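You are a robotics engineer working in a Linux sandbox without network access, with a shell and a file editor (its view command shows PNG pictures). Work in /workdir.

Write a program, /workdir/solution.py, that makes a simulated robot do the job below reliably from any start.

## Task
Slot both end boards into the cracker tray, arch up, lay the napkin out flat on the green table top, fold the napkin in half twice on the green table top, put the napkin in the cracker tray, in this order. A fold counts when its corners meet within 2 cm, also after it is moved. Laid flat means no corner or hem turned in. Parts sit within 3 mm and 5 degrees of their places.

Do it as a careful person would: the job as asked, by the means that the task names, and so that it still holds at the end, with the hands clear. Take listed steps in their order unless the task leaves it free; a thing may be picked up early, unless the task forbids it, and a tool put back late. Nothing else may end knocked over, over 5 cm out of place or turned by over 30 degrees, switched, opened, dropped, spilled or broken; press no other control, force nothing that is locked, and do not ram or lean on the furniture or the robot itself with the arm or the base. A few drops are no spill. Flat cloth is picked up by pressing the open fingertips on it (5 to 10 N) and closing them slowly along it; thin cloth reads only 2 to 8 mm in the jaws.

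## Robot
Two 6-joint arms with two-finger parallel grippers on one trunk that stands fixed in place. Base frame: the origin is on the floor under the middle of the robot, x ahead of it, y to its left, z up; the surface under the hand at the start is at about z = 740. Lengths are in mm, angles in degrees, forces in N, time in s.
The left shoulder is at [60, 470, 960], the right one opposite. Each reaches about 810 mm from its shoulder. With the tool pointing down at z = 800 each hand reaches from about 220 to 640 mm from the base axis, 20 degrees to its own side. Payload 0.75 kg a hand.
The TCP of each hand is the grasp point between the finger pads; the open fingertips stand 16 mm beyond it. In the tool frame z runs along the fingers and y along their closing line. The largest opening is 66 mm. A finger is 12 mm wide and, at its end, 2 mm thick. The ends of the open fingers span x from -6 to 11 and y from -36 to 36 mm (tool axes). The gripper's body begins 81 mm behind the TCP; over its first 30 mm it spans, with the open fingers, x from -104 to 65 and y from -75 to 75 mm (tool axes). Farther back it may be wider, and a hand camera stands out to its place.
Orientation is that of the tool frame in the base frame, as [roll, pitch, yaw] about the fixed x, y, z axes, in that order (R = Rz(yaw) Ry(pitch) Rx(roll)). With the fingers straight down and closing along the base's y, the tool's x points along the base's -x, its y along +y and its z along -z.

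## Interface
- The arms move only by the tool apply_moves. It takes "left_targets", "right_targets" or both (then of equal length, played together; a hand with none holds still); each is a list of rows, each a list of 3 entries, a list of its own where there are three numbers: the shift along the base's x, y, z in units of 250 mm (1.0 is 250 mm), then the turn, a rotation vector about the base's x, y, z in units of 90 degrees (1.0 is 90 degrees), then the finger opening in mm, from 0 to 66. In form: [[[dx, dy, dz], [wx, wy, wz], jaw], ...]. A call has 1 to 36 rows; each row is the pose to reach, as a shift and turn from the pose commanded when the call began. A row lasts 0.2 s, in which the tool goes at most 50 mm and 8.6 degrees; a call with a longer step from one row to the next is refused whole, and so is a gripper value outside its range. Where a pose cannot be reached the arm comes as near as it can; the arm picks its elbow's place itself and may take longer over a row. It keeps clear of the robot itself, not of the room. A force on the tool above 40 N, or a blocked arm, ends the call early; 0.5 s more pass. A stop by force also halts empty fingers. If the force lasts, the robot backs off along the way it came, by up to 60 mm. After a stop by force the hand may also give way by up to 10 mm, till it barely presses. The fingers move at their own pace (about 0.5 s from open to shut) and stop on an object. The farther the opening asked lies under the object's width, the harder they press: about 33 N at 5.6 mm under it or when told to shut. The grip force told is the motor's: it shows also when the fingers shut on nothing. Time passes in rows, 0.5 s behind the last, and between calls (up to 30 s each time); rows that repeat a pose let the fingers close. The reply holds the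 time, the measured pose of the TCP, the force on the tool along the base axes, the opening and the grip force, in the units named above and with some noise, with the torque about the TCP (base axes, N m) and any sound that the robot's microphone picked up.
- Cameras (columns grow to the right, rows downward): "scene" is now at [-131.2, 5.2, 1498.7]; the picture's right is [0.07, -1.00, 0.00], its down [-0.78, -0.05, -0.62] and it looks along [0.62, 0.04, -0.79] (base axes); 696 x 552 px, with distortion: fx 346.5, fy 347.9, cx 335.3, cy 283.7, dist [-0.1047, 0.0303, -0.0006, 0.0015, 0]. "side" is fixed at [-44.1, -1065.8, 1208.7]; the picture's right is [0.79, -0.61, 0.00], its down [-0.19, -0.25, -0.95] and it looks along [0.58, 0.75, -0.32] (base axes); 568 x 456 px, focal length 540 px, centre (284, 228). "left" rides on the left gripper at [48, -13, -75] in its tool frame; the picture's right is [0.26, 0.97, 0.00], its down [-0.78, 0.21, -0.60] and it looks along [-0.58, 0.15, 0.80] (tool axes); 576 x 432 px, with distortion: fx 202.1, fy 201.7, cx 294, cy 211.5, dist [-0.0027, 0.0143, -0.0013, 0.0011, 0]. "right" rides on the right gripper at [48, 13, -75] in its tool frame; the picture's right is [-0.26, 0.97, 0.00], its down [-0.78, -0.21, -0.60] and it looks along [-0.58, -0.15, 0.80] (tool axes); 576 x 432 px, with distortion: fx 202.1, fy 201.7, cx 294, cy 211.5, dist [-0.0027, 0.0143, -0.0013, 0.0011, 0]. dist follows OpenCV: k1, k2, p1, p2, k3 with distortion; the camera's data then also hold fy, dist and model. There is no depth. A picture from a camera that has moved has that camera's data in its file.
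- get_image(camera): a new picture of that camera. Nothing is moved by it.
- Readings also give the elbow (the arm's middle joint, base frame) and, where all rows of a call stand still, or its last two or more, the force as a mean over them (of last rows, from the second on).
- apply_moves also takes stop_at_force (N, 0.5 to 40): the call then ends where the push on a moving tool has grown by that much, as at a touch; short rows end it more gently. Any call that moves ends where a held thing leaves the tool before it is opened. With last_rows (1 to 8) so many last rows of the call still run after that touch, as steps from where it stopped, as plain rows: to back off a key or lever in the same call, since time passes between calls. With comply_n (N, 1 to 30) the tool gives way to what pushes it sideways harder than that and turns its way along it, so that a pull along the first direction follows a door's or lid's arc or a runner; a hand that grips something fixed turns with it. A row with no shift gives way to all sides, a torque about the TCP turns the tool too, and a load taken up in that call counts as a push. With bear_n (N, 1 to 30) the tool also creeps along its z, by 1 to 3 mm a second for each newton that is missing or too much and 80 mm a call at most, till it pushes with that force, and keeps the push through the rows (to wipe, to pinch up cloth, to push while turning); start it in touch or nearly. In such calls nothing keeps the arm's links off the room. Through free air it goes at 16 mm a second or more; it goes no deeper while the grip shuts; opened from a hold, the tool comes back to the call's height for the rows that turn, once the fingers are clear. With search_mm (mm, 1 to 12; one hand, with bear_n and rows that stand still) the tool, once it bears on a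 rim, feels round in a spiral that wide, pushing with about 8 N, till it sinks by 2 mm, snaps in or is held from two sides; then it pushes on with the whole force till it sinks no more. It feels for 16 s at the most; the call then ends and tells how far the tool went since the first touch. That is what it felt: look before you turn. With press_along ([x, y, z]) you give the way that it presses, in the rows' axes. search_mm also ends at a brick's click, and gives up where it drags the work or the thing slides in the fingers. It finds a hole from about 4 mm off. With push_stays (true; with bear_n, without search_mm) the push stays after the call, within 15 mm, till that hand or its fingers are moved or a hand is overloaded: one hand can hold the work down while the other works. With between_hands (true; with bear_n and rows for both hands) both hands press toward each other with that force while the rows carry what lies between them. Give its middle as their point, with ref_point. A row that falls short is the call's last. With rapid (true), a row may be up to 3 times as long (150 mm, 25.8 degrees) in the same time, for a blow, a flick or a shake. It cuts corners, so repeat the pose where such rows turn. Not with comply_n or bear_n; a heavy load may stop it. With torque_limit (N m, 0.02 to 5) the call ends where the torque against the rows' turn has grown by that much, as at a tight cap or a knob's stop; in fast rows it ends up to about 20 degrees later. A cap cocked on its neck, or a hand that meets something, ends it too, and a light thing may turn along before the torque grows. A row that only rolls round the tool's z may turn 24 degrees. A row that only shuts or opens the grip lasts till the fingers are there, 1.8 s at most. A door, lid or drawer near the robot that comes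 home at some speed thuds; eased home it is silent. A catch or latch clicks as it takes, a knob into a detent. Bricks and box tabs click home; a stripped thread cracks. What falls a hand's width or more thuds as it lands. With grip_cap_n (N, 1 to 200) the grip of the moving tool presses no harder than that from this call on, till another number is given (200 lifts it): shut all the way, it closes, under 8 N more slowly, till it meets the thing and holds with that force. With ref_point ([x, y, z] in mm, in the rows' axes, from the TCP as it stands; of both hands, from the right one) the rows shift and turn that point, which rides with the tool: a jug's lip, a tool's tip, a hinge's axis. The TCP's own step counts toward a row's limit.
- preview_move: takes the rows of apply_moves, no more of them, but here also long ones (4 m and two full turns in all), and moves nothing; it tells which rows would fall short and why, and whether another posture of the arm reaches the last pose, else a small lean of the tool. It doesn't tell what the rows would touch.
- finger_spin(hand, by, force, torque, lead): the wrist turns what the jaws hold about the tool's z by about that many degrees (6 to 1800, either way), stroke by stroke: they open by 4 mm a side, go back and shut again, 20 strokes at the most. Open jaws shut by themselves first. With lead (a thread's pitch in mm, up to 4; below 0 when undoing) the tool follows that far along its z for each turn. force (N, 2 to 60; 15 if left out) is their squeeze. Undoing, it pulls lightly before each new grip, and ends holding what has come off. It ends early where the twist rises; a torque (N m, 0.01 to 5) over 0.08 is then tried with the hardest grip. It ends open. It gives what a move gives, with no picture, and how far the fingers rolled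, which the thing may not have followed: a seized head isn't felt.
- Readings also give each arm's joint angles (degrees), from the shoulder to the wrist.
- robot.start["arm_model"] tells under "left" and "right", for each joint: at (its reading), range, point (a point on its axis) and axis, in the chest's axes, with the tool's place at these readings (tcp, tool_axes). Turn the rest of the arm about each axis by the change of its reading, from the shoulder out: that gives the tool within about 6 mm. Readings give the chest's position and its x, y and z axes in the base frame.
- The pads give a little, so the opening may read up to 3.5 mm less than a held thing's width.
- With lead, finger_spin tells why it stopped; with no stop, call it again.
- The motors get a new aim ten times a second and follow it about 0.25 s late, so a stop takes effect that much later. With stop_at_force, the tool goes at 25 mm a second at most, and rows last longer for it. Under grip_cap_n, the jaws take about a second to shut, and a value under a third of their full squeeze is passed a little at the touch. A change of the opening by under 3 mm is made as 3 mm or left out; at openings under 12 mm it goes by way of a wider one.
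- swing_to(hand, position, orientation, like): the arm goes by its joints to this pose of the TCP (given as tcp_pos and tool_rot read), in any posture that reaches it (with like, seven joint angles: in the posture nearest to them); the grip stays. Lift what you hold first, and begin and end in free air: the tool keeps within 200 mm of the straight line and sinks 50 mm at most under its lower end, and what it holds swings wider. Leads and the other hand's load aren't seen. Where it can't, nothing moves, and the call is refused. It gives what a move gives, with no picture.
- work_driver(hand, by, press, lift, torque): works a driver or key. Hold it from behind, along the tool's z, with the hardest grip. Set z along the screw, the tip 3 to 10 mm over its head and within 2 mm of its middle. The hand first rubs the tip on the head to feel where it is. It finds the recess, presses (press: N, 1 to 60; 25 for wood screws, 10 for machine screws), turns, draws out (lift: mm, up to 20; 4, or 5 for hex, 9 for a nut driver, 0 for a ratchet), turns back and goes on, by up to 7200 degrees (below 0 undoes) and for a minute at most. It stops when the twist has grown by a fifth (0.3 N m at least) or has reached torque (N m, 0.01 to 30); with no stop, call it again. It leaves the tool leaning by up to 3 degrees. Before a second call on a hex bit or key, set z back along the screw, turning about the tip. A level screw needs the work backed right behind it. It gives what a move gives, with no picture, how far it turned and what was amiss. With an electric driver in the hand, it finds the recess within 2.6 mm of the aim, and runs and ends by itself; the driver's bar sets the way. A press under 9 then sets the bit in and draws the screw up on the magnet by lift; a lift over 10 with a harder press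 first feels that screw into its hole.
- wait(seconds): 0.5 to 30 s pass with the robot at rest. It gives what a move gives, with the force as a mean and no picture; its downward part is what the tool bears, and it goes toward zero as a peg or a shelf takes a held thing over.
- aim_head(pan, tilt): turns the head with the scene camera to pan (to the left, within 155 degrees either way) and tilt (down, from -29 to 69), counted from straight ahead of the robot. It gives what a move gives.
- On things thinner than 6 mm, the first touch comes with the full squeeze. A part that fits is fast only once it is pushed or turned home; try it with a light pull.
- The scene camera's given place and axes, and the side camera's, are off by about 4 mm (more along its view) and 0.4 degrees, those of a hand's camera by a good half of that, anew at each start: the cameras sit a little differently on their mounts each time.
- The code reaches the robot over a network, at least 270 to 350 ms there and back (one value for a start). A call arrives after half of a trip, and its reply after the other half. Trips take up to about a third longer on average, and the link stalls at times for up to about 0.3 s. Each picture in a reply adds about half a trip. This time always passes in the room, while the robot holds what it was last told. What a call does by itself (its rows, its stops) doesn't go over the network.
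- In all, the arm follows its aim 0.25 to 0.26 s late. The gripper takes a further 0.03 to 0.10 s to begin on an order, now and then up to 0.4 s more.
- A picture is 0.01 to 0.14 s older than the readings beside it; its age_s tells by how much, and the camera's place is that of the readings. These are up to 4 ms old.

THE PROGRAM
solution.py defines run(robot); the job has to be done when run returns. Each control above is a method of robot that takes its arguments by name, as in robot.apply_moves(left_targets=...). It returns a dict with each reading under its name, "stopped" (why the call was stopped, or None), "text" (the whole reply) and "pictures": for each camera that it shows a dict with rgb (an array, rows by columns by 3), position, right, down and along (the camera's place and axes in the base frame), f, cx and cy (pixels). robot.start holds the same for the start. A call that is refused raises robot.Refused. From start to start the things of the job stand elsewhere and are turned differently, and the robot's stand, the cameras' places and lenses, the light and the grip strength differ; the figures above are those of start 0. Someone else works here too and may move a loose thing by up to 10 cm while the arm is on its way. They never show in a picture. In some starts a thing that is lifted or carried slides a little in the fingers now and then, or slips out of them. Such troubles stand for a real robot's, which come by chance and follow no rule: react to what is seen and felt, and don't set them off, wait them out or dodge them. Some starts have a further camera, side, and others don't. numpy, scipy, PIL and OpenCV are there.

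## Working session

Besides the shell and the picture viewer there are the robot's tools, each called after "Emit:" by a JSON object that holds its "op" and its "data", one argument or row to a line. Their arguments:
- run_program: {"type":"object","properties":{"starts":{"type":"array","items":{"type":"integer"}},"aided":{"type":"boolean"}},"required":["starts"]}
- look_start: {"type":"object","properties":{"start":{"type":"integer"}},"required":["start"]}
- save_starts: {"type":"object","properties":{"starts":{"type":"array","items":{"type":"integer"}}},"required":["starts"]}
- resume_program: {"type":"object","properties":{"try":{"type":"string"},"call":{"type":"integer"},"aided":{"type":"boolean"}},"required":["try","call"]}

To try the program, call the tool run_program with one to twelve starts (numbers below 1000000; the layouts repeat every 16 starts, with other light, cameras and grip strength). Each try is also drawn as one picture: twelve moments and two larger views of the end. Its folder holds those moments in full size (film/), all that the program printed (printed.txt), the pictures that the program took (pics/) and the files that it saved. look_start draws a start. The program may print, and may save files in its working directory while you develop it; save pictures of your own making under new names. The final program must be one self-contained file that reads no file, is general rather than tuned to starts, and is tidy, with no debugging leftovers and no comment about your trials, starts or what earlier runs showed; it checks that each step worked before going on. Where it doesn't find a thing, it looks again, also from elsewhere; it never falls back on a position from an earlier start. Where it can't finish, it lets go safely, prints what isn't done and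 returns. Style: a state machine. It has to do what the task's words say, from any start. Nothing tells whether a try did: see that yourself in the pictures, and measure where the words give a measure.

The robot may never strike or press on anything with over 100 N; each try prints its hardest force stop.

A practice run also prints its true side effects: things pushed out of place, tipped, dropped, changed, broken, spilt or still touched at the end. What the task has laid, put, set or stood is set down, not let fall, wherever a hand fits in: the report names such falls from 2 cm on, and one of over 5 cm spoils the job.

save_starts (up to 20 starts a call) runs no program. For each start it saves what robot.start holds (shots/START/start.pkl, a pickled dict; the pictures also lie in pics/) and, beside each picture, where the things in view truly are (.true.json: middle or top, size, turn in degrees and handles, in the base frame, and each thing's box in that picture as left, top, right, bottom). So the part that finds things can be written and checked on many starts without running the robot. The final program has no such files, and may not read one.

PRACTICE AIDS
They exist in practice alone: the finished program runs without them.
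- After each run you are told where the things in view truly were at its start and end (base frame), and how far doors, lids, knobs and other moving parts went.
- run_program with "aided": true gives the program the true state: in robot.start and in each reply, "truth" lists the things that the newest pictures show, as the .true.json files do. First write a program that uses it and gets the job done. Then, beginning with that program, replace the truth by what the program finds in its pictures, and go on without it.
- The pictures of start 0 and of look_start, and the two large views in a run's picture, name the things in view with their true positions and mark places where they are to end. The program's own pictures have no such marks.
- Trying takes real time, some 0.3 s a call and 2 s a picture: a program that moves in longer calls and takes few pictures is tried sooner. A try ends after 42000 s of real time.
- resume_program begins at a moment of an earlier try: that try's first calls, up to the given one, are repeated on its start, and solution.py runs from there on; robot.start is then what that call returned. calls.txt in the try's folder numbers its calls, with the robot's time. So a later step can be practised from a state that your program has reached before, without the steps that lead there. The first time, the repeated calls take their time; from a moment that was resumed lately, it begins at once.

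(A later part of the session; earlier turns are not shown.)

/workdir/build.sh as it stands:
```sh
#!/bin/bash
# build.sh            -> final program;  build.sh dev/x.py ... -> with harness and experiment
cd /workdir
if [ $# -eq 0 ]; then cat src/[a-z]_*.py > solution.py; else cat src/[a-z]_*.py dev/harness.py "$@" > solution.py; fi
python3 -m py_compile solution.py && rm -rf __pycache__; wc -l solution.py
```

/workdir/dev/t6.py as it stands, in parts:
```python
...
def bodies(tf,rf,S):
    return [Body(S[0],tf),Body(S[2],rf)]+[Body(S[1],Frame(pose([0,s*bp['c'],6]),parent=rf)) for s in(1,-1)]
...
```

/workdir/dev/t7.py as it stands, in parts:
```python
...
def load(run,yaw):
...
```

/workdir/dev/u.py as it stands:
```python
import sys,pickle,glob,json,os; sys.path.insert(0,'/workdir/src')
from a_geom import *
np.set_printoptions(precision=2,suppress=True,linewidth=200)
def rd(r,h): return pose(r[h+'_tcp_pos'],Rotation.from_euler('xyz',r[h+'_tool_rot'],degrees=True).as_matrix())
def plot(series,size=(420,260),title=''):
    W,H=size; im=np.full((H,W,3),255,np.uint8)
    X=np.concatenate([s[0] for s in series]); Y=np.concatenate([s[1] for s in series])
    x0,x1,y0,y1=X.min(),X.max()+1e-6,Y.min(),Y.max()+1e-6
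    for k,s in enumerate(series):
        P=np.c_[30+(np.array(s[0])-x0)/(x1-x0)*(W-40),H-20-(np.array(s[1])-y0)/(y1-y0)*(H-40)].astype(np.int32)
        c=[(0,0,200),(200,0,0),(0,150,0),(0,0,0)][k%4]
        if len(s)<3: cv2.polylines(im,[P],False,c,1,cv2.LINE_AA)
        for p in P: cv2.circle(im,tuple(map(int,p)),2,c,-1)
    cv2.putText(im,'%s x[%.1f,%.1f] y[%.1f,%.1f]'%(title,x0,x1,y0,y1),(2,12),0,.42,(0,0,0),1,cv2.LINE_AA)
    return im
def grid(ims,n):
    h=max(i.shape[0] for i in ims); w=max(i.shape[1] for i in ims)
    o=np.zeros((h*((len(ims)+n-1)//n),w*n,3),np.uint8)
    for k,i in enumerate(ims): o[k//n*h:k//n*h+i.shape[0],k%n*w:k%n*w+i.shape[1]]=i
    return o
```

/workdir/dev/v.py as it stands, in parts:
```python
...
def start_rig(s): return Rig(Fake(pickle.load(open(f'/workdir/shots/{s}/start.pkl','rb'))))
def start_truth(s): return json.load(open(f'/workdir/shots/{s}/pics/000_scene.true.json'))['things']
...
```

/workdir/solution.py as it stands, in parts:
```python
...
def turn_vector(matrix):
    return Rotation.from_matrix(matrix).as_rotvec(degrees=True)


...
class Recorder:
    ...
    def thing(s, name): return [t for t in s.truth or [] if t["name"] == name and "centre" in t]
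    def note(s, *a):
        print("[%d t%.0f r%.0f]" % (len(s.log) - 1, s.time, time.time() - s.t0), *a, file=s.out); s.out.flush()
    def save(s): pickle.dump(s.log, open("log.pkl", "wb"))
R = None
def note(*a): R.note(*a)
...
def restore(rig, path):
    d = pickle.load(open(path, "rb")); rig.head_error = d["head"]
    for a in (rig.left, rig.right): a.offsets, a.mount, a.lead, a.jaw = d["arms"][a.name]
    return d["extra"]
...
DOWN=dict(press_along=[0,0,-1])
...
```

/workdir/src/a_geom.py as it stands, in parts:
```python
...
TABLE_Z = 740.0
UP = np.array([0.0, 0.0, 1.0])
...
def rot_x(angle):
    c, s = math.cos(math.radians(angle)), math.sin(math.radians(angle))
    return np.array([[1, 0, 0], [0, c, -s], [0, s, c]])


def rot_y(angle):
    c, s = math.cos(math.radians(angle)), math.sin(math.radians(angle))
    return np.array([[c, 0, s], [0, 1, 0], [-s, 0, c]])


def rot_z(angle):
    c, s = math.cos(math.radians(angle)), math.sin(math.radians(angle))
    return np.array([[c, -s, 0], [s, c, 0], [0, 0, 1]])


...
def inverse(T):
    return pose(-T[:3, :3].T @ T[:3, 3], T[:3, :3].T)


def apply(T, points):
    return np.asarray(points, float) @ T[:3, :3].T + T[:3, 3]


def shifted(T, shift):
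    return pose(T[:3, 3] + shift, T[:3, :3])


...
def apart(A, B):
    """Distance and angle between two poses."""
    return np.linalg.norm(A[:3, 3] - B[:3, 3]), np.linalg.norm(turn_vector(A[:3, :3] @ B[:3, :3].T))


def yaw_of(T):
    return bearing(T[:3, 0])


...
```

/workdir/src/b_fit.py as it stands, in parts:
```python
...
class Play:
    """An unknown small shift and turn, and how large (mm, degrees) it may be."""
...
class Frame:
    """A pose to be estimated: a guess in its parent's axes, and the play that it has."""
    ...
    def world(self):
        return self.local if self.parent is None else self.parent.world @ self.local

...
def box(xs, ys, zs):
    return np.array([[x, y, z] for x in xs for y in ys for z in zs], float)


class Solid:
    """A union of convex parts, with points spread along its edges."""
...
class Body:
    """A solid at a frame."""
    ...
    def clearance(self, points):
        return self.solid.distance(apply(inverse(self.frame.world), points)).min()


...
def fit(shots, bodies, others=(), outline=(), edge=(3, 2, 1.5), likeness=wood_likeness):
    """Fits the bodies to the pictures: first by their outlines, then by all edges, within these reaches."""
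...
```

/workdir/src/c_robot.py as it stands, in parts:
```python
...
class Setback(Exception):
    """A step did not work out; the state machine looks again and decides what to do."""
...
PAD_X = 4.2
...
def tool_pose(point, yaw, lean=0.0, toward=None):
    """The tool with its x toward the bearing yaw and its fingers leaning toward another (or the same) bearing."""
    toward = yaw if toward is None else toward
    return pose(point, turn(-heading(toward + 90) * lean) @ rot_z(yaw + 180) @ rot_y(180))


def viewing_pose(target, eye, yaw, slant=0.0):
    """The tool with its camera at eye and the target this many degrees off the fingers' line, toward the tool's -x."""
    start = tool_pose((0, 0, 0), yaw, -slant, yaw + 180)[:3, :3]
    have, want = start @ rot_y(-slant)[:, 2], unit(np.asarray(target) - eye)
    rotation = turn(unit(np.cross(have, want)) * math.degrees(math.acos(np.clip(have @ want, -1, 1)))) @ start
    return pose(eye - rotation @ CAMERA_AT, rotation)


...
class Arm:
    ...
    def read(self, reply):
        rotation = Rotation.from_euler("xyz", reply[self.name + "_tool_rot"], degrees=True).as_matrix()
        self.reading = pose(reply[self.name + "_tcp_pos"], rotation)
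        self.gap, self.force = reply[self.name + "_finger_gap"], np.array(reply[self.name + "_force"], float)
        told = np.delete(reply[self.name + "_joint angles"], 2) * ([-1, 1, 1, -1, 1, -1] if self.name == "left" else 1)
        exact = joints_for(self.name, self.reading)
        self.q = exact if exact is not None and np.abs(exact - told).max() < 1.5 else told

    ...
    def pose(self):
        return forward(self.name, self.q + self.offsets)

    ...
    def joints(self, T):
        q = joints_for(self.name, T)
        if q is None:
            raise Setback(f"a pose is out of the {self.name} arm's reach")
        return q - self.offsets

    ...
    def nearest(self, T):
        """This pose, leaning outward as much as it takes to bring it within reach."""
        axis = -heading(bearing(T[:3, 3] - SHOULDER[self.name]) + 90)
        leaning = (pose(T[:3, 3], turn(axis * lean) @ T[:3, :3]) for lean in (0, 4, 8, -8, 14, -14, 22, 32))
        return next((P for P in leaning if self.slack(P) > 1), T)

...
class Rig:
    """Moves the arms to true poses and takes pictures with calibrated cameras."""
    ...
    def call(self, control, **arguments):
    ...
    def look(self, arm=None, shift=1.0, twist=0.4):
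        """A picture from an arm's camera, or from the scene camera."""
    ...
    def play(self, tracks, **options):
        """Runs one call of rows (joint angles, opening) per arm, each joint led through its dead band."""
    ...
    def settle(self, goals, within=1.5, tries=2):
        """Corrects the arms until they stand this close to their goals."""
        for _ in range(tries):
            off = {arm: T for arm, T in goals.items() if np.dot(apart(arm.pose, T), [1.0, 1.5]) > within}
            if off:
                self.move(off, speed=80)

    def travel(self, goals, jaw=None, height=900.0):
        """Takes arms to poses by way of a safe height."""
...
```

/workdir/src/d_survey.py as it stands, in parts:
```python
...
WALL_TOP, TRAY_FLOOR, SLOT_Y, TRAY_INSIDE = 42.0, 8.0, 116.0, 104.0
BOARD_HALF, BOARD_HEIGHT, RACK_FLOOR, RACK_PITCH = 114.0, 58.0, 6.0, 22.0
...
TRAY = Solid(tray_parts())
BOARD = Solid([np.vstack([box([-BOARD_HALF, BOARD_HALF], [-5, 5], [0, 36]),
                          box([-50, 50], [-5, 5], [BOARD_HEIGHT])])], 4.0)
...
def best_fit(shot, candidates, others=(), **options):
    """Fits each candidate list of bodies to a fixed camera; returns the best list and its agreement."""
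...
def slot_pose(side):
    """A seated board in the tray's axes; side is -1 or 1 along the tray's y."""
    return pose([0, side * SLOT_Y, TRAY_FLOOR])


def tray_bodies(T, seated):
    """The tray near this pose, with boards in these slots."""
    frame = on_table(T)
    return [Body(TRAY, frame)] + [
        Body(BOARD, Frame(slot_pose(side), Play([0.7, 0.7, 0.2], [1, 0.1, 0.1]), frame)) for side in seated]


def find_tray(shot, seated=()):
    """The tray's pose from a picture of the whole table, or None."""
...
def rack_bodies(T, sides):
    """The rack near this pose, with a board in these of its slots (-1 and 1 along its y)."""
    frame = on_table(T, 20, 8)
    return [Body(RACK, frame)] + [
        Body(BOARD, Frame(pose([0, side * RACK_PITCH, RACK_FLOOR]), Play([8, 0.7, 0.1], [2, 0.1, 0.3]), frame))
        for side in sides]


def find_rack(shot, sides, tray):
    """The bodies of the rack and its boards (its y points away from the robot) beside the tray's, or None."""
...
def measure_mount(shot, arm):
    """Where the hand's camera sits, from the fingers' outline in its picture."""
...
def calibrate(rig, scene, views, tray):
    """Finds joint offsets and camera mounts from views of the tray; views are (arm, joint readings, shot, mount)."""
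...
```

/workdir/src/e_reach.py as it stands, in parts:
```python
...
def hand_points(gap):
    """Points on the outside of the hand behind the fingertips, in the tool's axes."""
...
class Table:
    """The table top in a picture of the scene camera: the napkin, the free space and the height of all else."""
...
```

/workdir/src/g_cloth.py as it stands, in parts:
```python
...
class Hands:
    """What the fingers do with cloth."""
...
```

```bash
cd /workdir && cat > src/f_boards.py <<'E'


# ---------------------------------------------------------------- the end boards

GRIP_Z, BOARD_JAW, SLOT_DEPTH, CARRY_LIFT = BOARD_HEIGHT - 11, 30.0, WALL_TOP - TRAY_FLOOR, 84.0
GRIPS = [(yaw, lean, along) for yaw in (0, 180) for lean in (30, 35, 20, 10, 0) for along in (0, -15, 15, -30, 30, -42, 42)]


def board_grip(yaw, lean, along):
    """The tool on a board's top edge, in the board's axes."""
    return tool_pose([along, 0, GRIP_Z], yaw, lean) @ pose([-PAD_X, 0, 0])


def keeps_clear(T, gap, bodies, margin=4.0):
    points = apply(T, hand_points(gap))
    low = points[points[:, 2] < PLATFORM_TOP + 6]
    return not np.any(low[:, 0] < PLATFORM_X + 6) and all(body.clearance(points) > margin for body in bodies)


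def ease(arm, T, heights):
    """A cost that grows toward the end of the arm's reach at a pose and these heights over it; inf beyond."""
    slack = min(arm.slack(shifted(T, UP * height)) for height in heights)
    return np.inf if slack < 2 else (max(9 - slack, 0) / 4) ** 2


def ways_to_take(arm, board, others):
    """(cost, tool pose, grip) for a board in the rack; the slot lets it be tipped a little toward the robot."""
    found = []
    for yaw, lean, along in GRIPS:
        grip = board_grip(yaw, lean, along)
        for tipped in (0, 4, 8):
            T = board @ pose(rotation=rot_x(tipped)) @ grip
            cost = ease(arm, T, (0, 45)) + ((lean - 30) / 25) ** 2 + (along / 40) ** 2 + (tipped / 6) ** 2
            if cost < np.inf and keeps_clear(T, BOARD_JAW, others):
                found.append((cost, T, grip))
    return sorted(found, key=lambda way: way[0])


def ways_to_seat(arm, grip, tray, sides):
    """(cost, side, the board's pose in the tray's axes) for a board held with this grip."""
    found = []
    for side, half_turn in itertools.product(sides, (0, 180)):
        seat = slot_pose(side) @ pose(rotation=rot_z(half_turn))
        T = tray[0].frame.world @ seat @ grip
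        cost = ease(arm, T, (0, CARRY_LIFT))
        if cost < np.inf and keeps_clear(T, BOARD_JAW, tray):
            found.append((cost + (max(abs(arm.joints(T)[5]) - 90, 0) / 60) ** 2, side, seat))
    return sorted(found, key=lambda way: way[0])


def plan_fetch(arm, board, rack, tray, sides):
    """The cheapest (cost, tool pose, grip) that takes this board and can seat it in one of these slots, or None."""
    plans = []
    for cost, T, grip in ways_to_take(arm, board.frame.world, [b for b in rack if b is not board] + tray)[:25]:
        plans += [(cost + way[0], T, grip) for way in ways_to_seat(arm, grip, tray, sides)[:1]]
    return min(plans, key=lambda plan: plan[0], default=None)


def plan_pull(arm, rack, held, tray, table):
    """The least shift and turn of the rack, in its own axes, that brings its far board within easy reach."""
    home, options = rack[0].frame.world, []
    outline = np.array([[x, y, 0] for x in np.linspace(-118, 118, 9) for y in (-40, 40)])
    walls = Body(Solid([box([-125, 125], [-128, 128], [-5, 50])]), tray[0].frame)
    margin = min(walls.clearance(apply(home, outline)) - 1, 10)
    for shift, swing in itertools.product((0, 10, 20, 30, 38), (0, -7, 7, -14, 14, -21, 21)):
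        move = pose([0, -shift, 0], rot_z(swing))
        T = home @ move
        if walls.clearance(apply(T, outline)) < margin or ease(arm, T @ inverse(home) @ held, (0, 45)) == np.inf:
            continue
        if table.at(table.height, apply(T, outline)).max() > TABLE_Z + LOW_THINGS:
            continue
        ways = ways_to_take(arm, T @ pose([0, RACK_PITCH, RACK_FLOOR]), tray)
        reach = ways[0][0] if ways else 50 - shift / 10
        options.append((reach + (0 if shift == swing == 0 else 2 + (shift / 25) ** 2 + (swing / 15) ** 2), move))
    return min(options, key=lambda option: option[0], default=(0, pose()))[1]


class Joiner:
    """Moves boards from the rack into the tray with one hand, watching with its camera and the scene camera."""

    def __init__(self, rig, arm):
        self.rig, self.arm = rig, arm
        self.drift, self.grip = np.eye(4), None

    def watch(self, free, held=(), others=()):
        """Fits bodies to new pictures and notes how far the hand truly is from its reading; returns the agreements."""
        close, wide = self.rig.look(self.arm, 1.5, 0.5), self.rig.look()
        for body in held:
            body.frame.parent = close.hand
        scores = fit([close, wide], list(free) + list(held), others, outline=(9, 5), edge=(3, 2, 1.5))
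        self.drift = self.arm.pose @ inverse(close.hand.world)
        return scores

    def go(self, path, **options):
        return self.rig.move({self.arm: [self.drift @ T for T in path]}, **options)

    def back_off(self):
        self.rig.grip([self.arm], BOARD_JAW)
        self.rig.move({self.arm: self.arm.nearest(shifted(self.arm.pose, UP * 55))}, speed=110)
        self.grip = None

    def holds(self):
        return 5.0 < self.arm.gap < 13.0

    def take(self, rack, index, T, tray):
        """Shuts the fingers on a board of the rack; returns the rack's bodies as seen from close by."""
        rig, arm = self.rig, self.arm
        on_board = inverse(rack[index].frame.world) @ T
        rig.travel({arm: shifted(T, UP * 45)}, jaw=BOARD_JAW + 4 * (len(rack) == 2), height=880)
        rack = rack_bodies(rack[0].frame.world, [np.sign(body.frame.guess[1, 3]) for body in rack[1:]])
        scores = self.watch(rack, others=tray)
        if scores[0, index] < 0.4 or scores[1].mean() < 0.25:
            raise Setback("the board is not where it was")
        T = rack[index].frame.world @ on_board
        if self.go([shifted(T, UP * 30), T], speed=70, hold=1)["stopped"]:
            self.back_off()
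            raise Setback("the fingers met something on the way to the board")
        rig.settle({arm: self.drift @ T})
        rig.grip([arm], 0.0)
        if not self.holds():
            self.back_off()
            raise Setback("the fingers did not get hold of the board")
        seen = inverse(rack[index].frame.world) @ inverse(self.drift) @ arm.pose
        yaw = 0 if seen[0, 0] > 0 else 180
        lean = math.degrees(math.atan2(seen[0, 2], -seen[2, 2])) * (1 if yaw == 0 else -1)
        self.grip = tool_pose(seen[:3, 3] * [1, 0, 1], yaw, lean)
        return rack

    def pull(self, rack, move):
        """Slides the rack over the table by the board that is held in it."""
        home, T = rack[0].frame.world, shifted(inverse(self.drift) @ self.arm.pose, UP * 1.5)
        self.go([T, home @ move @ inverse(home) @ T], speed=45, hold=1)

    def lift(self):
        arm, start = self.arm, self.arm.pose
        self.rig.move({arm: shifted(start, UP * 20)}, speed=50)
        self.rig.move({arm: [arm.nearest(shifted(start, UP * height)) for height in (45, CARRY_LIFT)]}, speed=120)
        if not self.holds():
            raise Setback("the board slipped from the fingers")

    def aim(self, tray, seated):
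        """Measures the tray and the board in the hand anew; returns the tray's bodies."""
        tray = tray_bodies(tray[0].frame.world, seated)
        board = Body(BOARD, Frame(inverse(self.grip), Play([4, 0.3, 4], [0.4, 3, 0.4])))
        scores = self.watch(tray, [board])
        if scores[:, 0].min() < 0.35:
            raise Setback("the tray is not where it was")
        if scores[:, -1].max() < 0.35:
            raise Setback("the board has shifted in the fingers")
        self.grip = inverse(board.frame.local)
        return tray

    def seat(self, tray, seat, seated):
        """Enters one end of the board, lays it against the wall, then levels the board and presses it down."""
        def at(height, along=0.0, tilt=0.0):
            return tray[0].frame.world @ seat @ pose([along * end, 0, height], rot_y(tilt * end)) @ self.grip

        rig, arm, end = self.rig, self.arm, np.sign(self.grip[0, 0])
        self.drift = np.eye(4)
        rig.travel({arm: at(SLOT_DEPTH + 20)}, height=TABLE_Z + GRIP_Z + CARRY_LIFT)
        for _ in range(3):
            tray = self.aim(tray, seated)
            goal = self.drift @ at(SLOT_DEPTH + 20)
            if np.dot(apart(arm.pose, goal), [1.0, 2.0]) < 12:
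                break
            rig.move({arm: goal}, speed=80)
        self.go([at(SLOT_DEPTH + 12, -2.5, 3.5)], speed=60, hold=1)
        rig.settle({arm: self.drift @ at(SLOT_DEPTH + 12, -2.5, 3.5)}, 1.2)
        way = [at(SLOT_DEPTH - 3, -2.5, 3.5), at(SLOT_DEPTH - 3, 2.8, 3.5), at(SLOT_DEPTH - 12, 1.8)]
        if not self.go(way, speed=22, hold=1, stop_at_force=22)["stopped"]:
            self.go([at(12, 1.0)], speed=25, stop_at_force=22)
            rig.play({arm: [(arm.q, 0.0)] * 6}, bear_n=9, press_along=DOWN)
        if self.holds() and (inverse(self.drift) @ arm.pose)[2, 3] < at(7)[2, 3]:
            tray = self.aim(tray, seated)
            off = inverse(at(0) @ inverse(self.grip)) @ inverse(self.drift) @ arm.pose @ inverse(self.grip)
            if np.abs(apply(off, box([-BOARD_HALF, BOARD_HALF], [0], [0]))[:, 1:]).max() < 4:
                self.back_off()
                return tray
        rig.move({arm: arm.nearest(shifted(arm.pose, UP * 45))}, speed=70)
        raise Setback("the board did not go into its slot")
E
cat > src/h_job.py <<'E'


# ---------------------------------------------------------------- the job

class Job:
    """The state machine: each state is a method that returns the name of the next."""

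    def __init__(self, robot):
        self.rig = Rig(robot)
        self.left, self.right = self.rig.left, self.rig.right
        self.joiner, self.hands = Joiner(self.rig, self.right), Hands(self.rig)
        self.tray, self.seated, self.racked = None, [], [-1, 1]
        self.setbacks = {}

    def run(self):
        state = "orient"
        while state != "done":
            try:
                state = getattr(self, state)()
            except Setback as setback:
                print(f"{state}: {setback}")
                self.setbacks[state] = self.setbacks.get(state, 0) + 1
                if self.setbacks[state] > 4:
                    break

    def park(self, *arms):
        """Takes the hands up and aside, out of the scene camera's view of the table."""
        goals = {arm: tool_pose([270, 480 if arm is self.left else -520, 1080], 180) for arm in arms}
        goals = {arm: T for arm, T in goals.items() if apart(arm.pose, T)[0] > 30}
        if goals:
            self.rig.travel(goals)

    def survey(self):
        """A picture of the table, with the tray's place brought up to date."""
        shot = self.rig.look()
        if self.tray is not None:
            tray = tray_bodies(self.tray[0].frame.world, self.seated)
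            if best_fit(shot, [tray], outline=(5, 3), edge=(2, 1.5))[1] > 0.55:
                self.tray = tray
                return shot
        T = find_tray(shot, self.seated)
        if T is None:
            raise Setback("the tray is not to be seen")
        self.tray = tray_bodies(T, self.seated)
        return shot

    def orient(self):
        """Finds the tray, and calibrates both arms and all cameras on it."""
        rig, left, right = self.rig, self.left, self.right
        self.park(left, right)
        rig.call("aim_head", pan=0.0, tilt=52.0)
        self.survey()
        tray = self.tray[0].frame.world
        middle, views = tray[:3, 3] + UP * 20, []
        for group in ([(right, middle + [-80, -40, 350], 180, 8), (left, [380, 330, 1000], 90, 52)],
                      [(right, middle + [-60, 230, 260], 90, 48)],
                      [(right, middle + [40, -120, 280], 90, 0), (left, [450, 150, 1000], 45, 50)],
                      [(right, middle + [-100, -200, 300], 230, 45), (left, [330, 20, 1000], 100, 45)]):
            rig.travel({arm: arm.nearest(viewing_pose(middle, np.array(eye), yaw, slant)) for arm, eye, yaw, slant in group})
            for arm, *_ in group:
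                shot = rig.look(arm, 15, 5)
                mount = measure_mount(shot, arm)
                if fit([shot], [Body(TRAY, Frame(tray))], outline=(40, 30, 20, 10, 5)).min() > 0.5:
                    views.append((arm, arm.q.copy(), shot, mount))
        self.park(left, right)
        self.tray = tray_bodies(calibrate(rig, rig.look(), views, tray), ())
        return "fetch_board"

    def fetch_board(self):
        """Takes the nearest board out of the rack."""
        self.park(self.right)
        shot = self.survey()
        rack = find_rack(shot, self.racked, self.tray)
        if rack is None:
            raise Setback("the rack is not to be seen")
        plan = plan_fetch(self.right, rack[1], rack, self.tray, self.free_slots(rack[0].frame.world)[:1])
        if plan is None:
            raise Setback("the board is out of reach")
        rack = self.joiner.take(rack, 1, plan[1], self.tray)
        self.slot = self.free_slots(rack[0].frame.world)[0]
        if len(rack) == 3:
            move = plan_pull(self.right, rack, self.right.pose, self.tray, Table(shot, self.tray[0].frame.world))
            if not np.allclose(move, pose()):
                self.joiner.pull(rack, move)
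        self.racked = self.racked[1:]
        self.joiner.lift()
        return "seat_board"

    def free_slots(self, rack):
        """The empty slots, the one farther from the rack first."""
        tray = self.tray[0].frame.world
        return sorted({-1, 1} - set(self.seated), key=lambda side: -apart(tray @ slot_pose(side), rack)[0])

    def seat_board(self):
        """Slots the board in the hand into the tray."""
        if self.setbacks.get("seat_board"):
            self.survey()
        ways = ways_to_seat(self.right, self.joiner.grip, self.tray, [self.slot])
        if not ways:
            raise Setback("the slot is out of reach")
        _, side, seat = ways[0]
        tray = self.joiner.seat(self.tray, seat, self.seated)
        self.seated.append(side)
        self.tray = tray_bodies(tray[0].frame.world, self.seated)
        return "fetch_board" if self.racked else "spread"

    def spread(self):
        self.park(self.right)
        self.survey()
        return "done"


def run(robot):
    Job(robot).run()
E
cat > dev/t19.py <<'E'
from v import *
import time
for s in map(int,sys.argv[1:]):
    g=start_rig(s); J=Job(g.robot); sh=J.survey(); t=time.time(); a=J.right; a.offsets*=0
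    tr=[x for x in start_truth(s) if x['name']=='end board']; c=np.mean([x['centre'] for x in tr],0); c[2]=740
    rack=rack_bodies(pose(c,rot_z(tr[0]['yaw'])),(-1,1)); sl=J.free_slots(rack[0].frame.world)
    d=lambda p:None if p is None else (round(p[0],1),p[2][0,3].round(),round(np.degrees(np.arctan2(p[2][0,2],-p[2][2,2]))),a.joints(p[1]).round())
    p=plan_fetch(a,rack[1],rack,J.tray,sl[:1]); print(s,'near',d(p),'%.1fs'%(time.time()-t))
    if p is None: continue
    w=ways_to_seat(a,p[2],J.tray,sl[:1])[0]; T=J.tray[0].frame.world@w[2]@p[2]; print('    seat',T[:3,3].round(),a.joints(T).round())
    m=plan_pull(a,rack,p[1],J.tray,Table(sh,J.tray[0].frame.world)); rack=rack_bodies(rack[0].frame.world@m,(1,))
    J.tray=tray_bodies(J.tray[0].frame.world,sl[:1]); p=plan_fetch(a,rack[1],rack,J.tray,sl[1:]); print('    pull',m[1,3],round(yaw_of(m)),'far',d(p),'%.1fs'%(time.time()-t))
    if p: w=ways_to_seat(a,p[2],J.tray,sl[1:])[0]; T=J.tray[0].frame.world@w[2]@p[2]; print('    seat',T[:3,3].round(),a.joints(T).round())
E
cd dev && python3 t19.py `seq 0 15`
```

```text
0 near (0.0, np.float64(4.0), -30, array([ 8., 51., 66., 34., 58., 91.])) 0.2s
    seat [ 403. -467.  793.] [-2. 35. 98.  4. 77.  5.]
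    pull 0.0 0 far (np.float64(0.1), np.float64(4.0), -30, array([ 7., 62., 44., 31., 68., 96.])) 1.7s
    seat [ 429. -236.  793.] [ 43.  26. 117. -55.  28. -82.]
1 near (np.float64(0.6), np.float64(33.0), -35, array([  7.,  61.,  48.,  35.,  55., 108.])) 0.1s
    seat [395. -87. 793.] [ 58.  34. 104. -58.  28. -88.]
    pull 0.0 0 far (np.float64(5.7), np.float64(34.0), -30, array([  7.,  68.,  33.,  24.,  57., 114.])) 1.2s
    seat [ 516. -296.  793.] [ 20.  64.  40.   3. 106.   6.]
2 near (0.0, np.float64(4.0), -30, array([  8.,  49.,  70.,  33.,  46., 107.])) 0.1s
    seat [ 427. -454.  793.] [ 1. 39. 90.  2. 81.  4.]
    pull 0.0 0 far (0.0, np.float64(4.0), -30, array([  5.,  57.,  55.,  30.,  54., 110.])) 1.2s
    seat [ 435. -222.  793.] [ 43.  27. 115. -54.  27. -87.]
3 near (np.float64(4.1), np.float64(46.0), -30, array([16., 65., 38., 31., 65., 90.])) 0.0s
    seat [ 319. -201.  793.] [ 54.  37.  94. -15.  76. -24.]
    pull -20.0 -21 far (np.float64(1.1), np.float64(33.0), -35, array([ 17.,  62.,  47.,  34.,  53., 106.])) 0.8s
    seat [ 544. -299.  793.] [ 7. 42. 87. 45. 53. 73.]
4 near (0.2, np.float64(4.0), -20, array([ 29.,  52.,  61.,  16.,  52., 132.])) 0.1s
    seat [ 235. -265.  794.] [ 58.  18. 127. -14.  53. -25.]
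    pull -10.0 7 far (0.0, np.float64(4.0), -30, array([ 24.,  56.,  56.,  30.,  52., 112.])) 1.3s
    seat [ 467. -252.  793.] [ 38.  46.  76. -25.  77. -45.]
5 near (0.0, np.float64(4.0), -30, array([ 14.,  59.,  51.,  31.,  61., 101.])) 0.1s
    seat [ 300. -309.  793.] [ 46.  25. 118. -20.  63. -24.]
    pull 0.0 0 far (np.float64(1.3), np.float64(33.0), -35, array([ 8., 63., 44., 36., 62., 94.])) 1.2s
    seat [ 534. -308.  793.] [ 30.  57.  56. -27.  90. -48.]
6 near (0.2, np.float64(4.0), -20, array([15., 56., 53., 21., 70., 89.])) 0.1s
    seat [ 236. -334.  794.] [ 50.  11. 139. -20.  46. -29.]
    pull 0.0 0 far (np.float64(1.6), np.float64(19.0), -20, array([13., 65., 36., 20., 75., 89.])) 2.9s
    seat [ 465. -296.  794.] [ 31.  37.  91. -20.  63. -53.]
7 near None 0.0s
8 near (0.0, np.float64(4.0), -30, array([14., 60., 48., 32., 67., 94.])) 0.1s
    seat [ 269. -251.  793.] [ 57.  27. 114. -19.  65. -24.]
    pull 0.0 0 far (np.float64(2.3), np.float64(19.0), -30, array([13., 64., 42., 31., 63., 90.])) 1.9s
    seat [ 500. -224.  793.] [ 39.  55.  59. -24.  86. -49.]
9 near (0.2, np.float64(4.0), -20, array([19., 57., 51., 21., 71., 89.])) 0.1s
    seat [ 242. -297.  794.] [ 53.  16. 132. -16.  50. -26.]
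    pull 0.0 0 far (np.float64(1.9), np.float64(4.0), -30, array([16., 62., 44., 32., 68., 79.])) 3.0s
    seat [ 474. -291.  793.] [ 34.  43.  81. -26.  74. -46.]
10 near (0.2, np.float64(4.0), -20, array([ 28.,  50.,  65.,  19.,  53., 119.])) 0.1s
    seat [ 242. -314.  794.] [ 50.  14. 134. -15.  49. -24.]
    pull -20.0 7 far (0.0, np.float64(4.0), -30, array([ 24.,  54.,  60.,  32.,  55., 101.])) 1.3s
    seat [ 473. -330.  793.] [ 30.  41.  85. -26.  73. -44.]
11 near (0.0, np.float64(4.0), -30, array([ 16.,  50.,  69.,  31.,  43., 117.])) 0.1s
    seat [ 283. -270.  793.] [ 53.  27. 114. -18.  65. -23.]
    pull 0.0 0 far (0.0, np.float64(4.0), -30, array([ 13.,  56.,  55.,  28.,  50., 118.])) 1.3s
    seat [ 515. -283.  793.] [ 32.  52.  64. -24.  83. -48.]
12 near (0.0, np.float64(4.0), -30, array([ 12.,  51.,  66.,  30.,  44., 118.])) 0.1s
    seat [ 294. -278.  793.] [ 49.  28. 113. -17.  66. -22.]
    pull 0.0 0 far (0.0, np.float64(4.0), -30, array([  9.,  59.,  51.,  28.,  52., 119.])) 1.4s
    seat [ 524. -312.  793.] [ 28.  52.  64. -24.  84. -46.]
13 near (0.2, np.float64(4.0), -20, array([ 30.,  53.,  59.,  13.,  51., 141.])) 0.1s
    seat [ 249. -230.  794.] [ 58.  23. 117. -11.  58. -21.]
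    pull -10.0 7 far (0.0, np.float64(4.0), -30, array([ 24.,  55.,  58.,  28.,  48., 120.])) 1.1s
    seat [ 481. -245.  793.] [ 37.  51.  67. -22.  84. -43.]
14 near (np.float64(2.5), np.float64(4.0), -10, array([16., 62., 39., 11., 71., 86.])) 0.1s
    seat [ 296. -314.  794.] [ 39.  14. 132. -13.  41. -47.]
    pull -30.0 -21 far (np.float64(0.7), np.float64(19.0), -30, array([ 8., 63., 43., 31., 66., 91.])) 1.4s
    seat [ 525. -273.  793.] [ 33.  52.  64. -27.  80. -55.]
15 near (np.float64(0.7), np.float64(4.0), -20, array([26., 62., 41., 20., 70., 95.])) 0.1s
    seat [ 245. -159.  794.] [ 64.  31. 103.  -9.  65. -19.]
    pull -10.0 -14 far (np.float64(0.8), np.float64(18.0), -35, array([20., 63., 45., 36., 61., 94.])) 1.5s
    seat [ 475. -193.  793.] [22. 36. 98. 51. 42. 76.]
```

```bash
cd /workdir && python3 - <<'E'
p='src/f_boards.py'; s=open(p).read()
a=s.index('def ways_to_take'); b=s.index('def ways_to_seat')
s=s[:a]+'''def tipped_poses(arm, board, grip, height):
    """(cost, tool pose, degrees) for a grip on a board that is tipped toward the robot about this height."""
    pivot = pose(UP * height)
    for tipped in (0, 4, 8, 12, 18, 26):
        T = board @ pivot @ pose(rotation=rot_x(tipped)) @ inverse(pivot) @ grip
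        cost = ease(arm, T, (0, 45)) + (tipped / 6) ** 2
        if cost < np.inf:
            yield cost, T, tipped
        if cost < 0.5:
            return


def ways_to_take(arm, board, others, grips=GRIPS):
    """(cost, tool pose, opening, grip) for a board in the rack."""
    found = []
    for yaw, lean, along in grips:
        grip = board_grip(yaw, lean, along)
        for cost, T, tipped in tipped_poses(arm, board, grip, 25):
            if keeps_clear(T, BOARD_JAW, others):
                found.append((cost + ((lean - 30) / 25) ** 2 + (along / 40) ** 2, T, BOARD_JAW + 0.7 * tipped, grip))
    return sorted(found, key=lambda way: way[0])


'''+s[b:]
a=s.index('def plan_fetch'); b=s.index('class Joiner')
s=s[:a]+'''def plan_fetch(arm, rack, tray, side):
    """The best (tool pose, opening) that takes the rack's nearest board so that it can go into this slot."""
    plans = []
    for cost, T, jaw, grip in ways_to_take(arm, rack[1].frame.world, rack[2:] + tray)[:30]:
        plans += [(cost + way[0], T, jaw) for way in ways_to_seat(arm, grip, tray, side)[:1]]
    if not plans:
        raise Setback("the board is out of reach")
    return min(plans, key=lambda plan: plan[0])[1:]


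def plan_pull(arm, rack, grip, tray, table, before):
    """The least (move in its own axes, tool pose) that brings the rack within easy reach, after the moves before."""
    home, options = rack[0].frame.world, []
    outline = np.array([[x, y, 0] for x in np.linspace(-118, 118, 9) for y in (-40, 40)])
    walls = Body(Solid([box([-125, 125], [-128, 128], [-50, 50])]), tray[0].frame)
    margin = min(walls.clearance(apply(home, outline)) - 1, 10)
    tallest = max(table.at(table.height, apply(home, outline)).max(), TABLE_Z + LOW_THINGS)
    for shift, swing in itertools.product((0, 10, 20, 30, 38, 55, 75), (0, -7, 7, -14, 14, -21, 21)):
        move = pose([0, -shift, 0], rot_z(swing))
        T, (distance, angle) = home @ move, apart(before @ move, pose())
        held = min(tipped_poses(arm, T @ rack[1].frame.local, grip, 8), key=lambda way: way[0], default=None)
        if (held is None or walls.clearance(apply(T, outline)) < margin
                or table.at(table.height, apply(T, outline)).max() > tallest):
            continue
        cost = 0.5 * held[0] + 3 * (shift != 0 or swing != 0) + (distance / 25) ** 2 + (angle / 15) ** 2
        cost += 30 * (distance > 42 or angle > 24)
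        if len(rack) == 3:
            ways = ways_to_take(arm, T @ rack[2].frame.guess, tray, GRIPS[::3])
            cost += ways[0][0] if ways else 60
        options.append((cost, move, held[1]))
    return min(options, key=lambda option: option[0])[1:] if options else (pose(), None)


'''+s[b:]
s=s.replace('''def ways_to_seat(arm, grip, tray, sides):
    """(cost, side, the board's pose in the tray's axes) for a board held with this grip."""
    found = []
    for side, half_turn in itertools.product(sides, (0, 180)):''','''def ways_to_seat(arm, grip, tray, side):
    """(cost, the board's pose in the tray's axes) for a board held with this grip."""
    found = []
    for half_turn in (0, 180):''').replace("** 2, side, seat))","** 2, seat))")
s=s.replace('''    def take(self, rack, index, T, tray):
        """Shuts the fingers on a board of the rack;''','''    def take(self, rack, T, jaw, tray):
        """Shuts the fingers on the rack's nearest board;''').replace('rack[index]','rack[1]').replace('scores[0, index]','scores[0, 1]').replace('jaw=BOARD_JAW + 4 * (len(rack) == 2)','jaw=jaw')
a=s.index('    def pull(self'); b=s.index('    def lift(')
s=s[:a]+'''    def pull(self, T):
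        """Slides the rack over the table by the board that is held in it."""
        self.go([shifted(inverse(self.drift) @ self.arm.pose, UP * 1.5), shifted(T, UP * 1.5)], speed=45, hold=1)

'''+s[b:]
open(p,'w').write(s)
p='src/h_job.py'; s=open(p).read()
a=s.index('        plan = plan_fetch('); b=s.index('        self.racked = self.racked[1:]')
s=s[:a]+'''        self.slot = self.free_slots(rack[0].frame.world)[0]
        rack = self.joiner.take(rack, *plan_fetch(self.right, rack, self.tray, self.slot), self.tray)
        table = Table(shot, self.tray[0].frame.world)
        move, T = plan_pull(self.right, rack, self.joiner.grip, self.tray, table, self.rack_moved)
        if not np.allclose(move, pose()):
            self.joiner.pull(T)
            self.rack_moved = self.rack_moved @ move
'''+s[b:]
s=s.replace("self.tray, [self.slot])","self.tray, self.slot)").replace('''        _, side, seat = ways[0]
        tray = self.joiner.seat(self.tray, seat, self.seated)
        self.seated.append(side)''','''        tray = self.joiner.seat(self.tray, ways[0][1], self.seated)
        self.seated.append(self.slot)''').replace("        self.setbacks = {}\n","        self.slot, self.rack_moved, self.setbacks = None, pose(), {}\n")
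open(p,'w').write(s)
E
cat > dev/t19.py <<'E'
from v import *
import time
for s in map(int,sys.argv[1:]):
    g=start_rig(s); J=Job(g.robot); sh=J.survey(); t=time.time(); a=J.right; a.offsets*=0
    tr=[x for x in start_truth(s) if x['name']=='end board']; c=np.mean([x['centre'] for x in tr],0); c[2]=740
    rack=rack_bodies(pose(c,rot_z(tr[0]['yaw'])),(-1,1)); sl=J.free_slots(rack[0].frame.world); before=pose(); out=[s]
    for k in (0,1):
        T,jaw=plan_fetch(a,rack,J.tray,sl[k]); seen=inverse(rack[1].frame.world)@T
        yaw = 0 if seen[0, 0] > 0 else 180
        lean = math.degrees(math.atan2(seen[0, 2], -seen[2, 2])) * (1 if yaw == 0 else -1)
        grip = tool_pose(seen[:3, 3] * [1, 0, 1], yaw, lean)
        m,_=plan_pull(a,rack,grip,J.tray,Table(sh,J.tray[0].frame.world),before); before=before@m
        out+=['| lean %d along %d tip %d pull %d %d'%(round(lean),seen[0,3],round((jaw-30)/.7),m[1,3],round(yaw_of(m)))]
        rack=rack_bodies(rack[0].frame.world@m,(1,)); J.tray=tray_bodies(J.tray[0].frame.world,sl[:1])
    print(*out,'%.1fs'%(time.time()-t))
E
cd dev && python3 t19.py `seq 0 15`
```

```text
0 | lean 30 along 3 tip 0 pull 0 0 | lean 30 along 3 tip 0 pull 0 0 1.8s
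1 | lean 35 along 33 tip 0 pull 0 0 | lean 31 along 33 tip 12 pull 0 0 1.8s
2 | lean 30 along 3 tip 0 pull 0 0 | lean 30 along 3 tip 0 pull 0 0 1.5s
3 | lean 31 along 33 tip 12 pull -30 -14 | lean 35 along 45 tip 4 pull 0 0 1.4s
4 | lean 20 along 3 tip 0 pull 0 0 | lean 30 along 3 tip 0 pull 0 0 1.5s
5 | lean 30 along 3 tip 0 pull 0 0 | lean 35 along 33 tip 4 pull 0 0 2.0s
6 | lean 20 along 3 tip 0 pull 0 0 | lean 30 along 3 tip 8 pull 0 0 2.3s
7 | lean 20 along 18 tip 12 pull -20 -21 | lean 35 along 45 tip 4 pull 0 0 1.8s
8 | lean 30 along 3 tip 0 pull 0 0 | lean 30 along 33 tip 8 pull 0 0 2.4s
9 | lean 20 along 3 tip 0 pull 0 0 | lean 20 along 3 tip 8 pull 0 0 2.5s
10 | lean 20 along 3 tip 0 pull 0 0 | lean 30 along 3 tip 0 pull 0 0 1.2s
11 | lean 30 along 3 tip 0 pull 0 0 | lean 30 along 3 tip 0 pull 0 0 1.2s
12 | lean 30 along 3 tip 0 pull 0 0 | lean 30 along 3 tip 0 pull 0 0 1.8s
13 | lean 20 along 3 tip 0 pull 0 0 | lean 30 along 3 tip 0 pull 0 0 1.3s
14 | lean 10 along 4 tip 8 pull -30 -21 | lean 30 along 18 tip 4 pull 0 0 2.6s
15 | lean 20 along 18 tip 4 pull -20 -14 | lean 35 along 3 tip 4 pull 0 0 1.6s
```

```bash
cd /workdir && sed -i 's|cost = ease(arm, T, (0, 45)) + (tipped / 6) \*\* 2$|cost = ease(arm, T, (0, 45)) + (tipped / 6) ** 2 + 8 * (tipped > 8)|' src/f_boards.py && (cd dev && python3 t19.py 1 3 7 14) && cat > dev/trace.py <<'E'
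def wrapm(owner,name,after=None,before=None):
    f=getattr(owner,name) if not isinstance(owner,dict) else owner[name]
    def g(*a,**k):
        if before: before(*a,**k)
        try: r=f(*a,**k)
        except Setback as e:
            note('SETBACK in',name,e); raise
        if after: after(r,*a,**k)
        return r
    if isinstance(owner,dict): owner[name]=g
    else: setattr(owner,name,g)
def tb():
    return [(t['name'][:5],t['centre'],t['yaw'],t['tilt']) for n in ('cracker tray','end board') for t in R.thing(n)]
def keepjob(J):
    d=dict(head=J.rig.head_error,arms={a.name:(a.offsets,a.mount,a.lead,a.jaw) for a in (J.left,J.right)},floor=(J.left.floor,J.right.floor),
      tray=None if J.tray is None else J.tray[0].frame.world,extra=None if J.tray is None else J.tray[0].frame.world,grip=J.joiner.grip,
      vars={k:v for k,v in vars(J).items() if k not in('rig','left','right','joiner','hands','tray','table','cloth','plan')})
    try: pickle.dump(d,open('state_%d.pkl'%(len(R.log)-1),'wb'))
    except Exception as e: note('keep failed',e)
    R.save()
def restorejob(J,path):
    d=pickle.load(open(path,'rb')); restore(J.rig,path); vars(J).update(d.get('vars',{}))
    J.tray=tray_bodies(d['extra'],J.seated); J.joiner.grip=d.get('grip'); J.left.floor,J.right.floor=d.get('floor',(0,0))
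def trace_states():
    for n in STATES:
        wrapm(Job,n,before=lambda J,n=n:(note('=====',n),keepjob(J)))
STATES=[n for n in ('orient','fetch_board','seat_board','spread','gather','assess','lay_flat','smooth','fold','stow','inspect','finish') if hasattr(Job,n)]
def watch_after(r,J,free,held=(),others=()):
    D=inverse(J.drift)@J.arm.pose
    note('watch',(r*100).round().tolist(),'drift',D[:3,3]-J.arm.pose[:3,3],turn_vector(J.drift[:3,:3].T))
    note('   fit',[(b.frame.world[:3,3].round(1).tolist(),round(yaw_of(b.frame.world),1)) for b in list(free)+list(held)],[b.frame.play.change for b in held],'true',tb())
wrapm(Joiner,'watch',watch_after)
wrapm(Joiner,'go',lambda r,J,path,**k:note('go err',(inverse(J.drift)@J.arm.pose)[:3,3]-path[-1][:3,3],turn_vector((inverse(J.drift)@J.arm.pose)[:3,:3]@path[-1][:3,:3].T),'F',J.arm.force,'gap',J.arm.gap))
wrapm(Joiner,'take',lambda r,J,*a:note('took gap',J.arm.gap,'F',J.arm.force,J.grip[:3,3],tb()))
wrapm(Joiner,'pull',lambda r,J,*a:note('pulled',tb()))
wrapm(Joiner,'lift',lambda r,J,*a:note('lifted',J.arm.gap,tb()))
wrapm(Joiner,'seat',lambda r,J,*a:note('seated',tb()))
wrapm(globals(),'plan_pull',lambda r,*a:note('plan pull',r[0][1,3],yaw_of(r[0])))
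wrapm(globals(),'calibrate',lambda r,rig,sc,views,t:note('calib',len(views),r[:3,3],yaw_of(r),rig.left.offsets,rig.right.offsets,tb()))
wrapm(Job,'survey',lambda r,J:note('survey',J.tray[0].frame.world[:2,3],round(yaw_of(J.tray[0].frame.world),1),tb()))
trace_states()
E
cat > dev/e12.py <<'E'
def experiment(R):
    J=Job(R); J.run(); keepjob(J); print(J.seated,J.setbacks)
E
./build.sh dev/common.py dev/trace.py dev/e12.py; grep -n "^def tip_pose\|^def low\|^def reach\|^def park" solution.py
```

```text
1 | lean 35 along 33 tip 0 pull 0 0 | lean 31 along 33 tip 12 pull 0 0 1.9s
3 | lean 30 along 45 tip 8 pull -30 -14 | lean 35 along 45 tip 4 pull 0 0 1.7s
7 | lean 20 along 18 tip 12 pull -20 -21 | lean 35 along 45 tip 4 pull 0 0 1.7s
14 | lean 10 along 4 tip 8 pull -30 -21 | lean 30 along 18 tip 4 pull 0 0 2.1s
1609 solution.py
825:def tip_pose(point, yaw, lean=0.0, toward=None):
1493:def park(rig, arms=None):
1547:def reach(a,p,yaw,least=0):
1554:def low(a,p,yaw,h=0.0):
```

Emit:
{"op": "run_program", "data": {
  "starts": [1,3,4,7],
  "aided": true
}}

```text
start 1: the program ran to its end; ended at 136 s after 73 calls; force stops 0; side effects: tray end0 is still touched; picture: runs/017_start1/film.png
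truly, at the start (base frame, mm): cracker tray middle [449.0, -191.0, 761.0], turned -166.0 degrees; end board middle [701.0, -272.0, 775.0], turned -118.0 degrees; end board middle [740.0, -292.0, 775.0], turned -118.0 degrees; napkin middle [422.0, 370.0, 758.0], its own corners [[381.0, 408.0, 741.0], [324.0, 338.0, 741.0], [523.0, 322.0, 741.0], [490.0, 478.0, 741.0]], 28% lying open; green table top top [645.0, 40.0, 740.0], turned -90.0 degrees; cracker tray top [449.0, -191.0, 748.0], turned -166.0 degrees; pineapple pulp bundle middle [415.0, -740.0, 763.0], turned -90.0 degrees; small saucer middle [415.0, -740.0, 748.0], turned -90.0 degrees; wooden piston middle [450.0, -635.0, 763.0], turned -90.0 degrees; juice glass middle [395.0, -855.0, 765.0], turned -90.0 degrees; perforated sleeve middle [585.0, -665.0, 775.0], turned -90.0 degrees; juice pan middle [569.0, -815.0, 753.0], turned -90.0 degrees
truly, at the end (base frame, mm): cracker tray middle [415.0, -193.0, 761.0], turned -163.0 degrees; end board middle [385.0, -78.0, 831.0], turned -163.0 degrees; end board middle [737.0, -291.0, 775.0], turned -118.0 degrees; napkin middle [422.0, 370.0, 758.0], its own corners [[381.0, 408.0, 741.0], [324.0, 338.0, 741.0], [523.0, 322.0, 741.0], [490.0, 478.0, 741.0]], 28% lying open; green table top top [645.0, 40.0, 740.0], turned -90.0 degrees; cracker tray top [415.0, -193.0, 748.0], turned -163.0 degrees; board rack middle [718.0, -281.0, 749.0], turned -118.0 degrees
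seat_board: the tray is not where it was
seat_board: the board did not go into its slot
seat_board: the board did not go into its slot
seat_board: the board did not go into its slot
seat_board: the board did not go into its slot
[] {'seat_board': 5}
calls 73 sim 136 real 396

start 3: the program ran to its end; ended at 167 s after 93 calls; force stops 0; side effects: none; picture: runs/017_start3/film.png
truly, at the start (base frame, mm): cracker tray middle [424.0, -257.0, 761.0], turned -95.0 degrees; end board middle [646.0, -157.0, 775.0], turned -86.0 degrees; end board middle [690.0, -154.0, 775.0], turned -86.0 degrees; napkin middle [503.0, 403.0, 756.0], its own corners [[456.0, 439.0, 740.0], [428.0, 330.0, 741.0], [617.0, 362.0, 741.0], [582.0, 530.0, 741.0]], 32% lying open; green table top top [595.0, 90.0, 740.0], turned -90.0 degrees; cracker tray top [424.0, -257.0, 748.0], turned -95.0 degrees; pineapple pulp bundle middle [365.0, -690.0, 763.0], turned -90.0 degrees; juice glass middle [345.0, -805.0, 765.0], turned -90.0 degrees; small saucer middle [365.0, -690.0, 748.0], turned -90.0 degrees; juice pan middle [519.0, -765.0, 753.0], turned -90.0 degrees; perforated sleeve middle [535.0, -615.0, 775.0], turned -90.0 degrees; wooden piston middle [400.0, -585.0, 763.0], turned -90.0 degrees; press frame middle [472.0, -990.0, 858.0], turned -90.0 degrees
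truly, at the end (base frame, mm): cracker tray middle [425.0, -256.0, 761.0], turned -94.0 degrees; end board middle [309.0, -247.0, 777.0], turned 86.0 degrees; end board middle [541.0, -264.0, 777.0], turned -94.0 degrees; napkin middle [503.0, 403.0, 756.0], its own corners [[456.0, 439.0, 740.0], [428.0, 330.0, 741.0], [617.0, 362.0, 741.0], [582.0, 530.0, 741.0]], 32% lying open; green table top top [595.0, 90.0, 740.0], turned -90.0 degrees; cracker tray top [425.0, -256.0, 748.0], turned -94.0 degrees; wooden piston middle [400.0, -585.0, 763.0], turned -90.0 degrees; pineapple pulp bundle middle [365.0, -690.0, 763.0], turned -90.0 degrees; small saucer middle [365.0, -690.0, 748.0], turned -90.0 degrees; perforated sleeve middle [535.0, -615.0, 775.0], turned -90.0 degrees; juice glass middle [345.0, -805.0, 765.0], turned -90.0 degrees
seat_board: the board did not go into its slot
seat_board: the board did not go into its slot
[1, -1] {'seat_board': 2}
calls 93 sim 166 real 474

start 4: the program ran to its end; ended at 115 s after 60 calls; force stops 0; side effects: cracker tray is still touched; tray end1 is still touched; picture: runs/017_start4/film.png
truly, at the start (base frame, mm): cracker tray middle [351.0, -256.0, 761.0], turned -87.0 degrees; end board middle [565.0, -134.0, 775.0], turned -111.0 degrees; end board middle [606.0, -149.0, 775.0], turned -111.0 degrees; napkin middle [397.0, 352.0, 759.0], its own corners [[378.0, 427.0, 741.0], [302.0, 354.0, 741.0], [480.0, 277.0, 741.0], [510.0, 408.0, 741.0]], 26% lying open; green table top top [545.0, 90.0, 740.0], turned -90.0 degrees; cracker tray top [351.0, -256.0, 748.0], turned -87.0 degrees; pineapple pulp bundle middle [315.0, -690.0, 763.0], turned -90.0 degrees; small saucer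 middle [315.0, -690.0, 748.0], turned -90.0 degrees; wooden piston middle [350.0, -585.0, 763.0], turned -90.0 degrees; perforated sleeve middle [485.0, -615.0, 775.0], turned -90.0 degrees; juice glass middle [295.0, -805.0, 765.0], turned -90.0 degrees; juice pan middle [469.0, -765.0, 753.0], turned -90.0 degrees; press frame middle [422.0, -990.0, 858.0], turned -90.0 degrees
truly, at the end (base frame, mm): cracker tray middle [336.0, -381.0, 761.0], turned -109.0 degrees; end board middle [228.0, -342.0, 777.0], turned 71.0 degrees; end board middle [465.0, -250.0, 835.0], turned 93.0 degrees; napkin middle [397.0, 352.0, 759.0], its own corners [[378.0, 427.0, 741.0], [302.0, 354.0, 741.0], [480.0, 277.0, 741.0], [510.0, 408.0, 741.0]], 26% lying open; green table top top [545.0, 90.0, 740.0], turned -90.0 degrees; cracker tray top [336.0, -381.0, 748.0], turned -109.0 degrees; board rack middle [585.0, -141.0, 749.0], turned -111.0 degrees; wooden piston middle [350.0, -585.0, 763.0], turned -90.0 degrees; perforated sleeve middle [485.0, -615.0, 775.0], turned -90.0 degrees; leaflet middle [782.0, 23.0, 873.0], turned -90.0 degrees
seat_board: the tray is not where it was
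seat_board: the tray is not to be seen
seat_board: the tray is not to be seen
seat_board: the tray is not to be seen
seat_board: the tray is not to be seen
[1] {'seat_board': 5}
calls 60 sim 110 real 347

start 7: the program ran to its end; ended at 128 s after 71 calls; force stops 0; side effects: none; picture: runs/017_start7/film.png
truly, at the start (base frame, mm): cracker tray middle [462.0, -347.0, 761.0], turned 92.0 degrees; end board middle [663.0, -233.0, 775.0], turned -81.0 degrees; end board middle [706.0, -226.0, 775.0], turned -81.0 degrees; napkin middle [449.0, 323.0, 758.0], its own corners [[412.0, 355.0, 741.0], [344.0, 309.0, 742.0], [527.0, 256.0, 741.0], [544.0, 413.0, 741.0]], 28% lying open; green table top top [645.0, 40.0, 740.0], turned -90.0 degrees; cracker tray top [462.0, -347.0, 748.0], turned 92.0 degrees; pineapple pulp bundle middle [415.0, -740.0, 763.0], turned -90.0 degrees; small saucer middle [415.0, -740.0, 748.0], turned -90.0 degrees; juice glass middle [395.0, -855.0, 765.0], turned -90.0 degrees; wooden piston middle [450.0, -635.0, 763.0], turned -90.0 degrees; perforated sleeve middle [585.0, -665.0, 775.0], turned -90.0 degrees; juice pan middle [569.0, -815.0, 753.0], turned -90.0 degrees
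truly, at the end (base frame, mm): cracker tray middle [464.0, -347.0, 761.0], turned 93.0 degrees; end board middle [349.0, -351.0, 777.0], turned 93.0 degrees; end board middle [581.0, -341.0, 777.0], turned -87.0 degrees; napkin middle [449.0, 323.0, 758.0], its own corners [[412.0, 355.0, 741.0], [344.0, 309.0, 742.0], [527.0, 256.0, 741.0], [544.0, 413.0, 741.0]], 28% lying open; green table top top [645.0, 40.0, 740.0], turned -90.0 degrees; cracker tray top [464.0, -347.0, 748.0], turned 93.0 degrees; wooden piston middle [450.0, -635.0, 763.0], turned -90.0 degrees; pineapple pulp bundle middle [415.0, -740.0, 763.0], turned -90.0 degrees; small saucer middle [415.0, -740.0, 748.0], turned -90.0 degrees
[1, -1] {}
calls 71 sim 127 real 360
```

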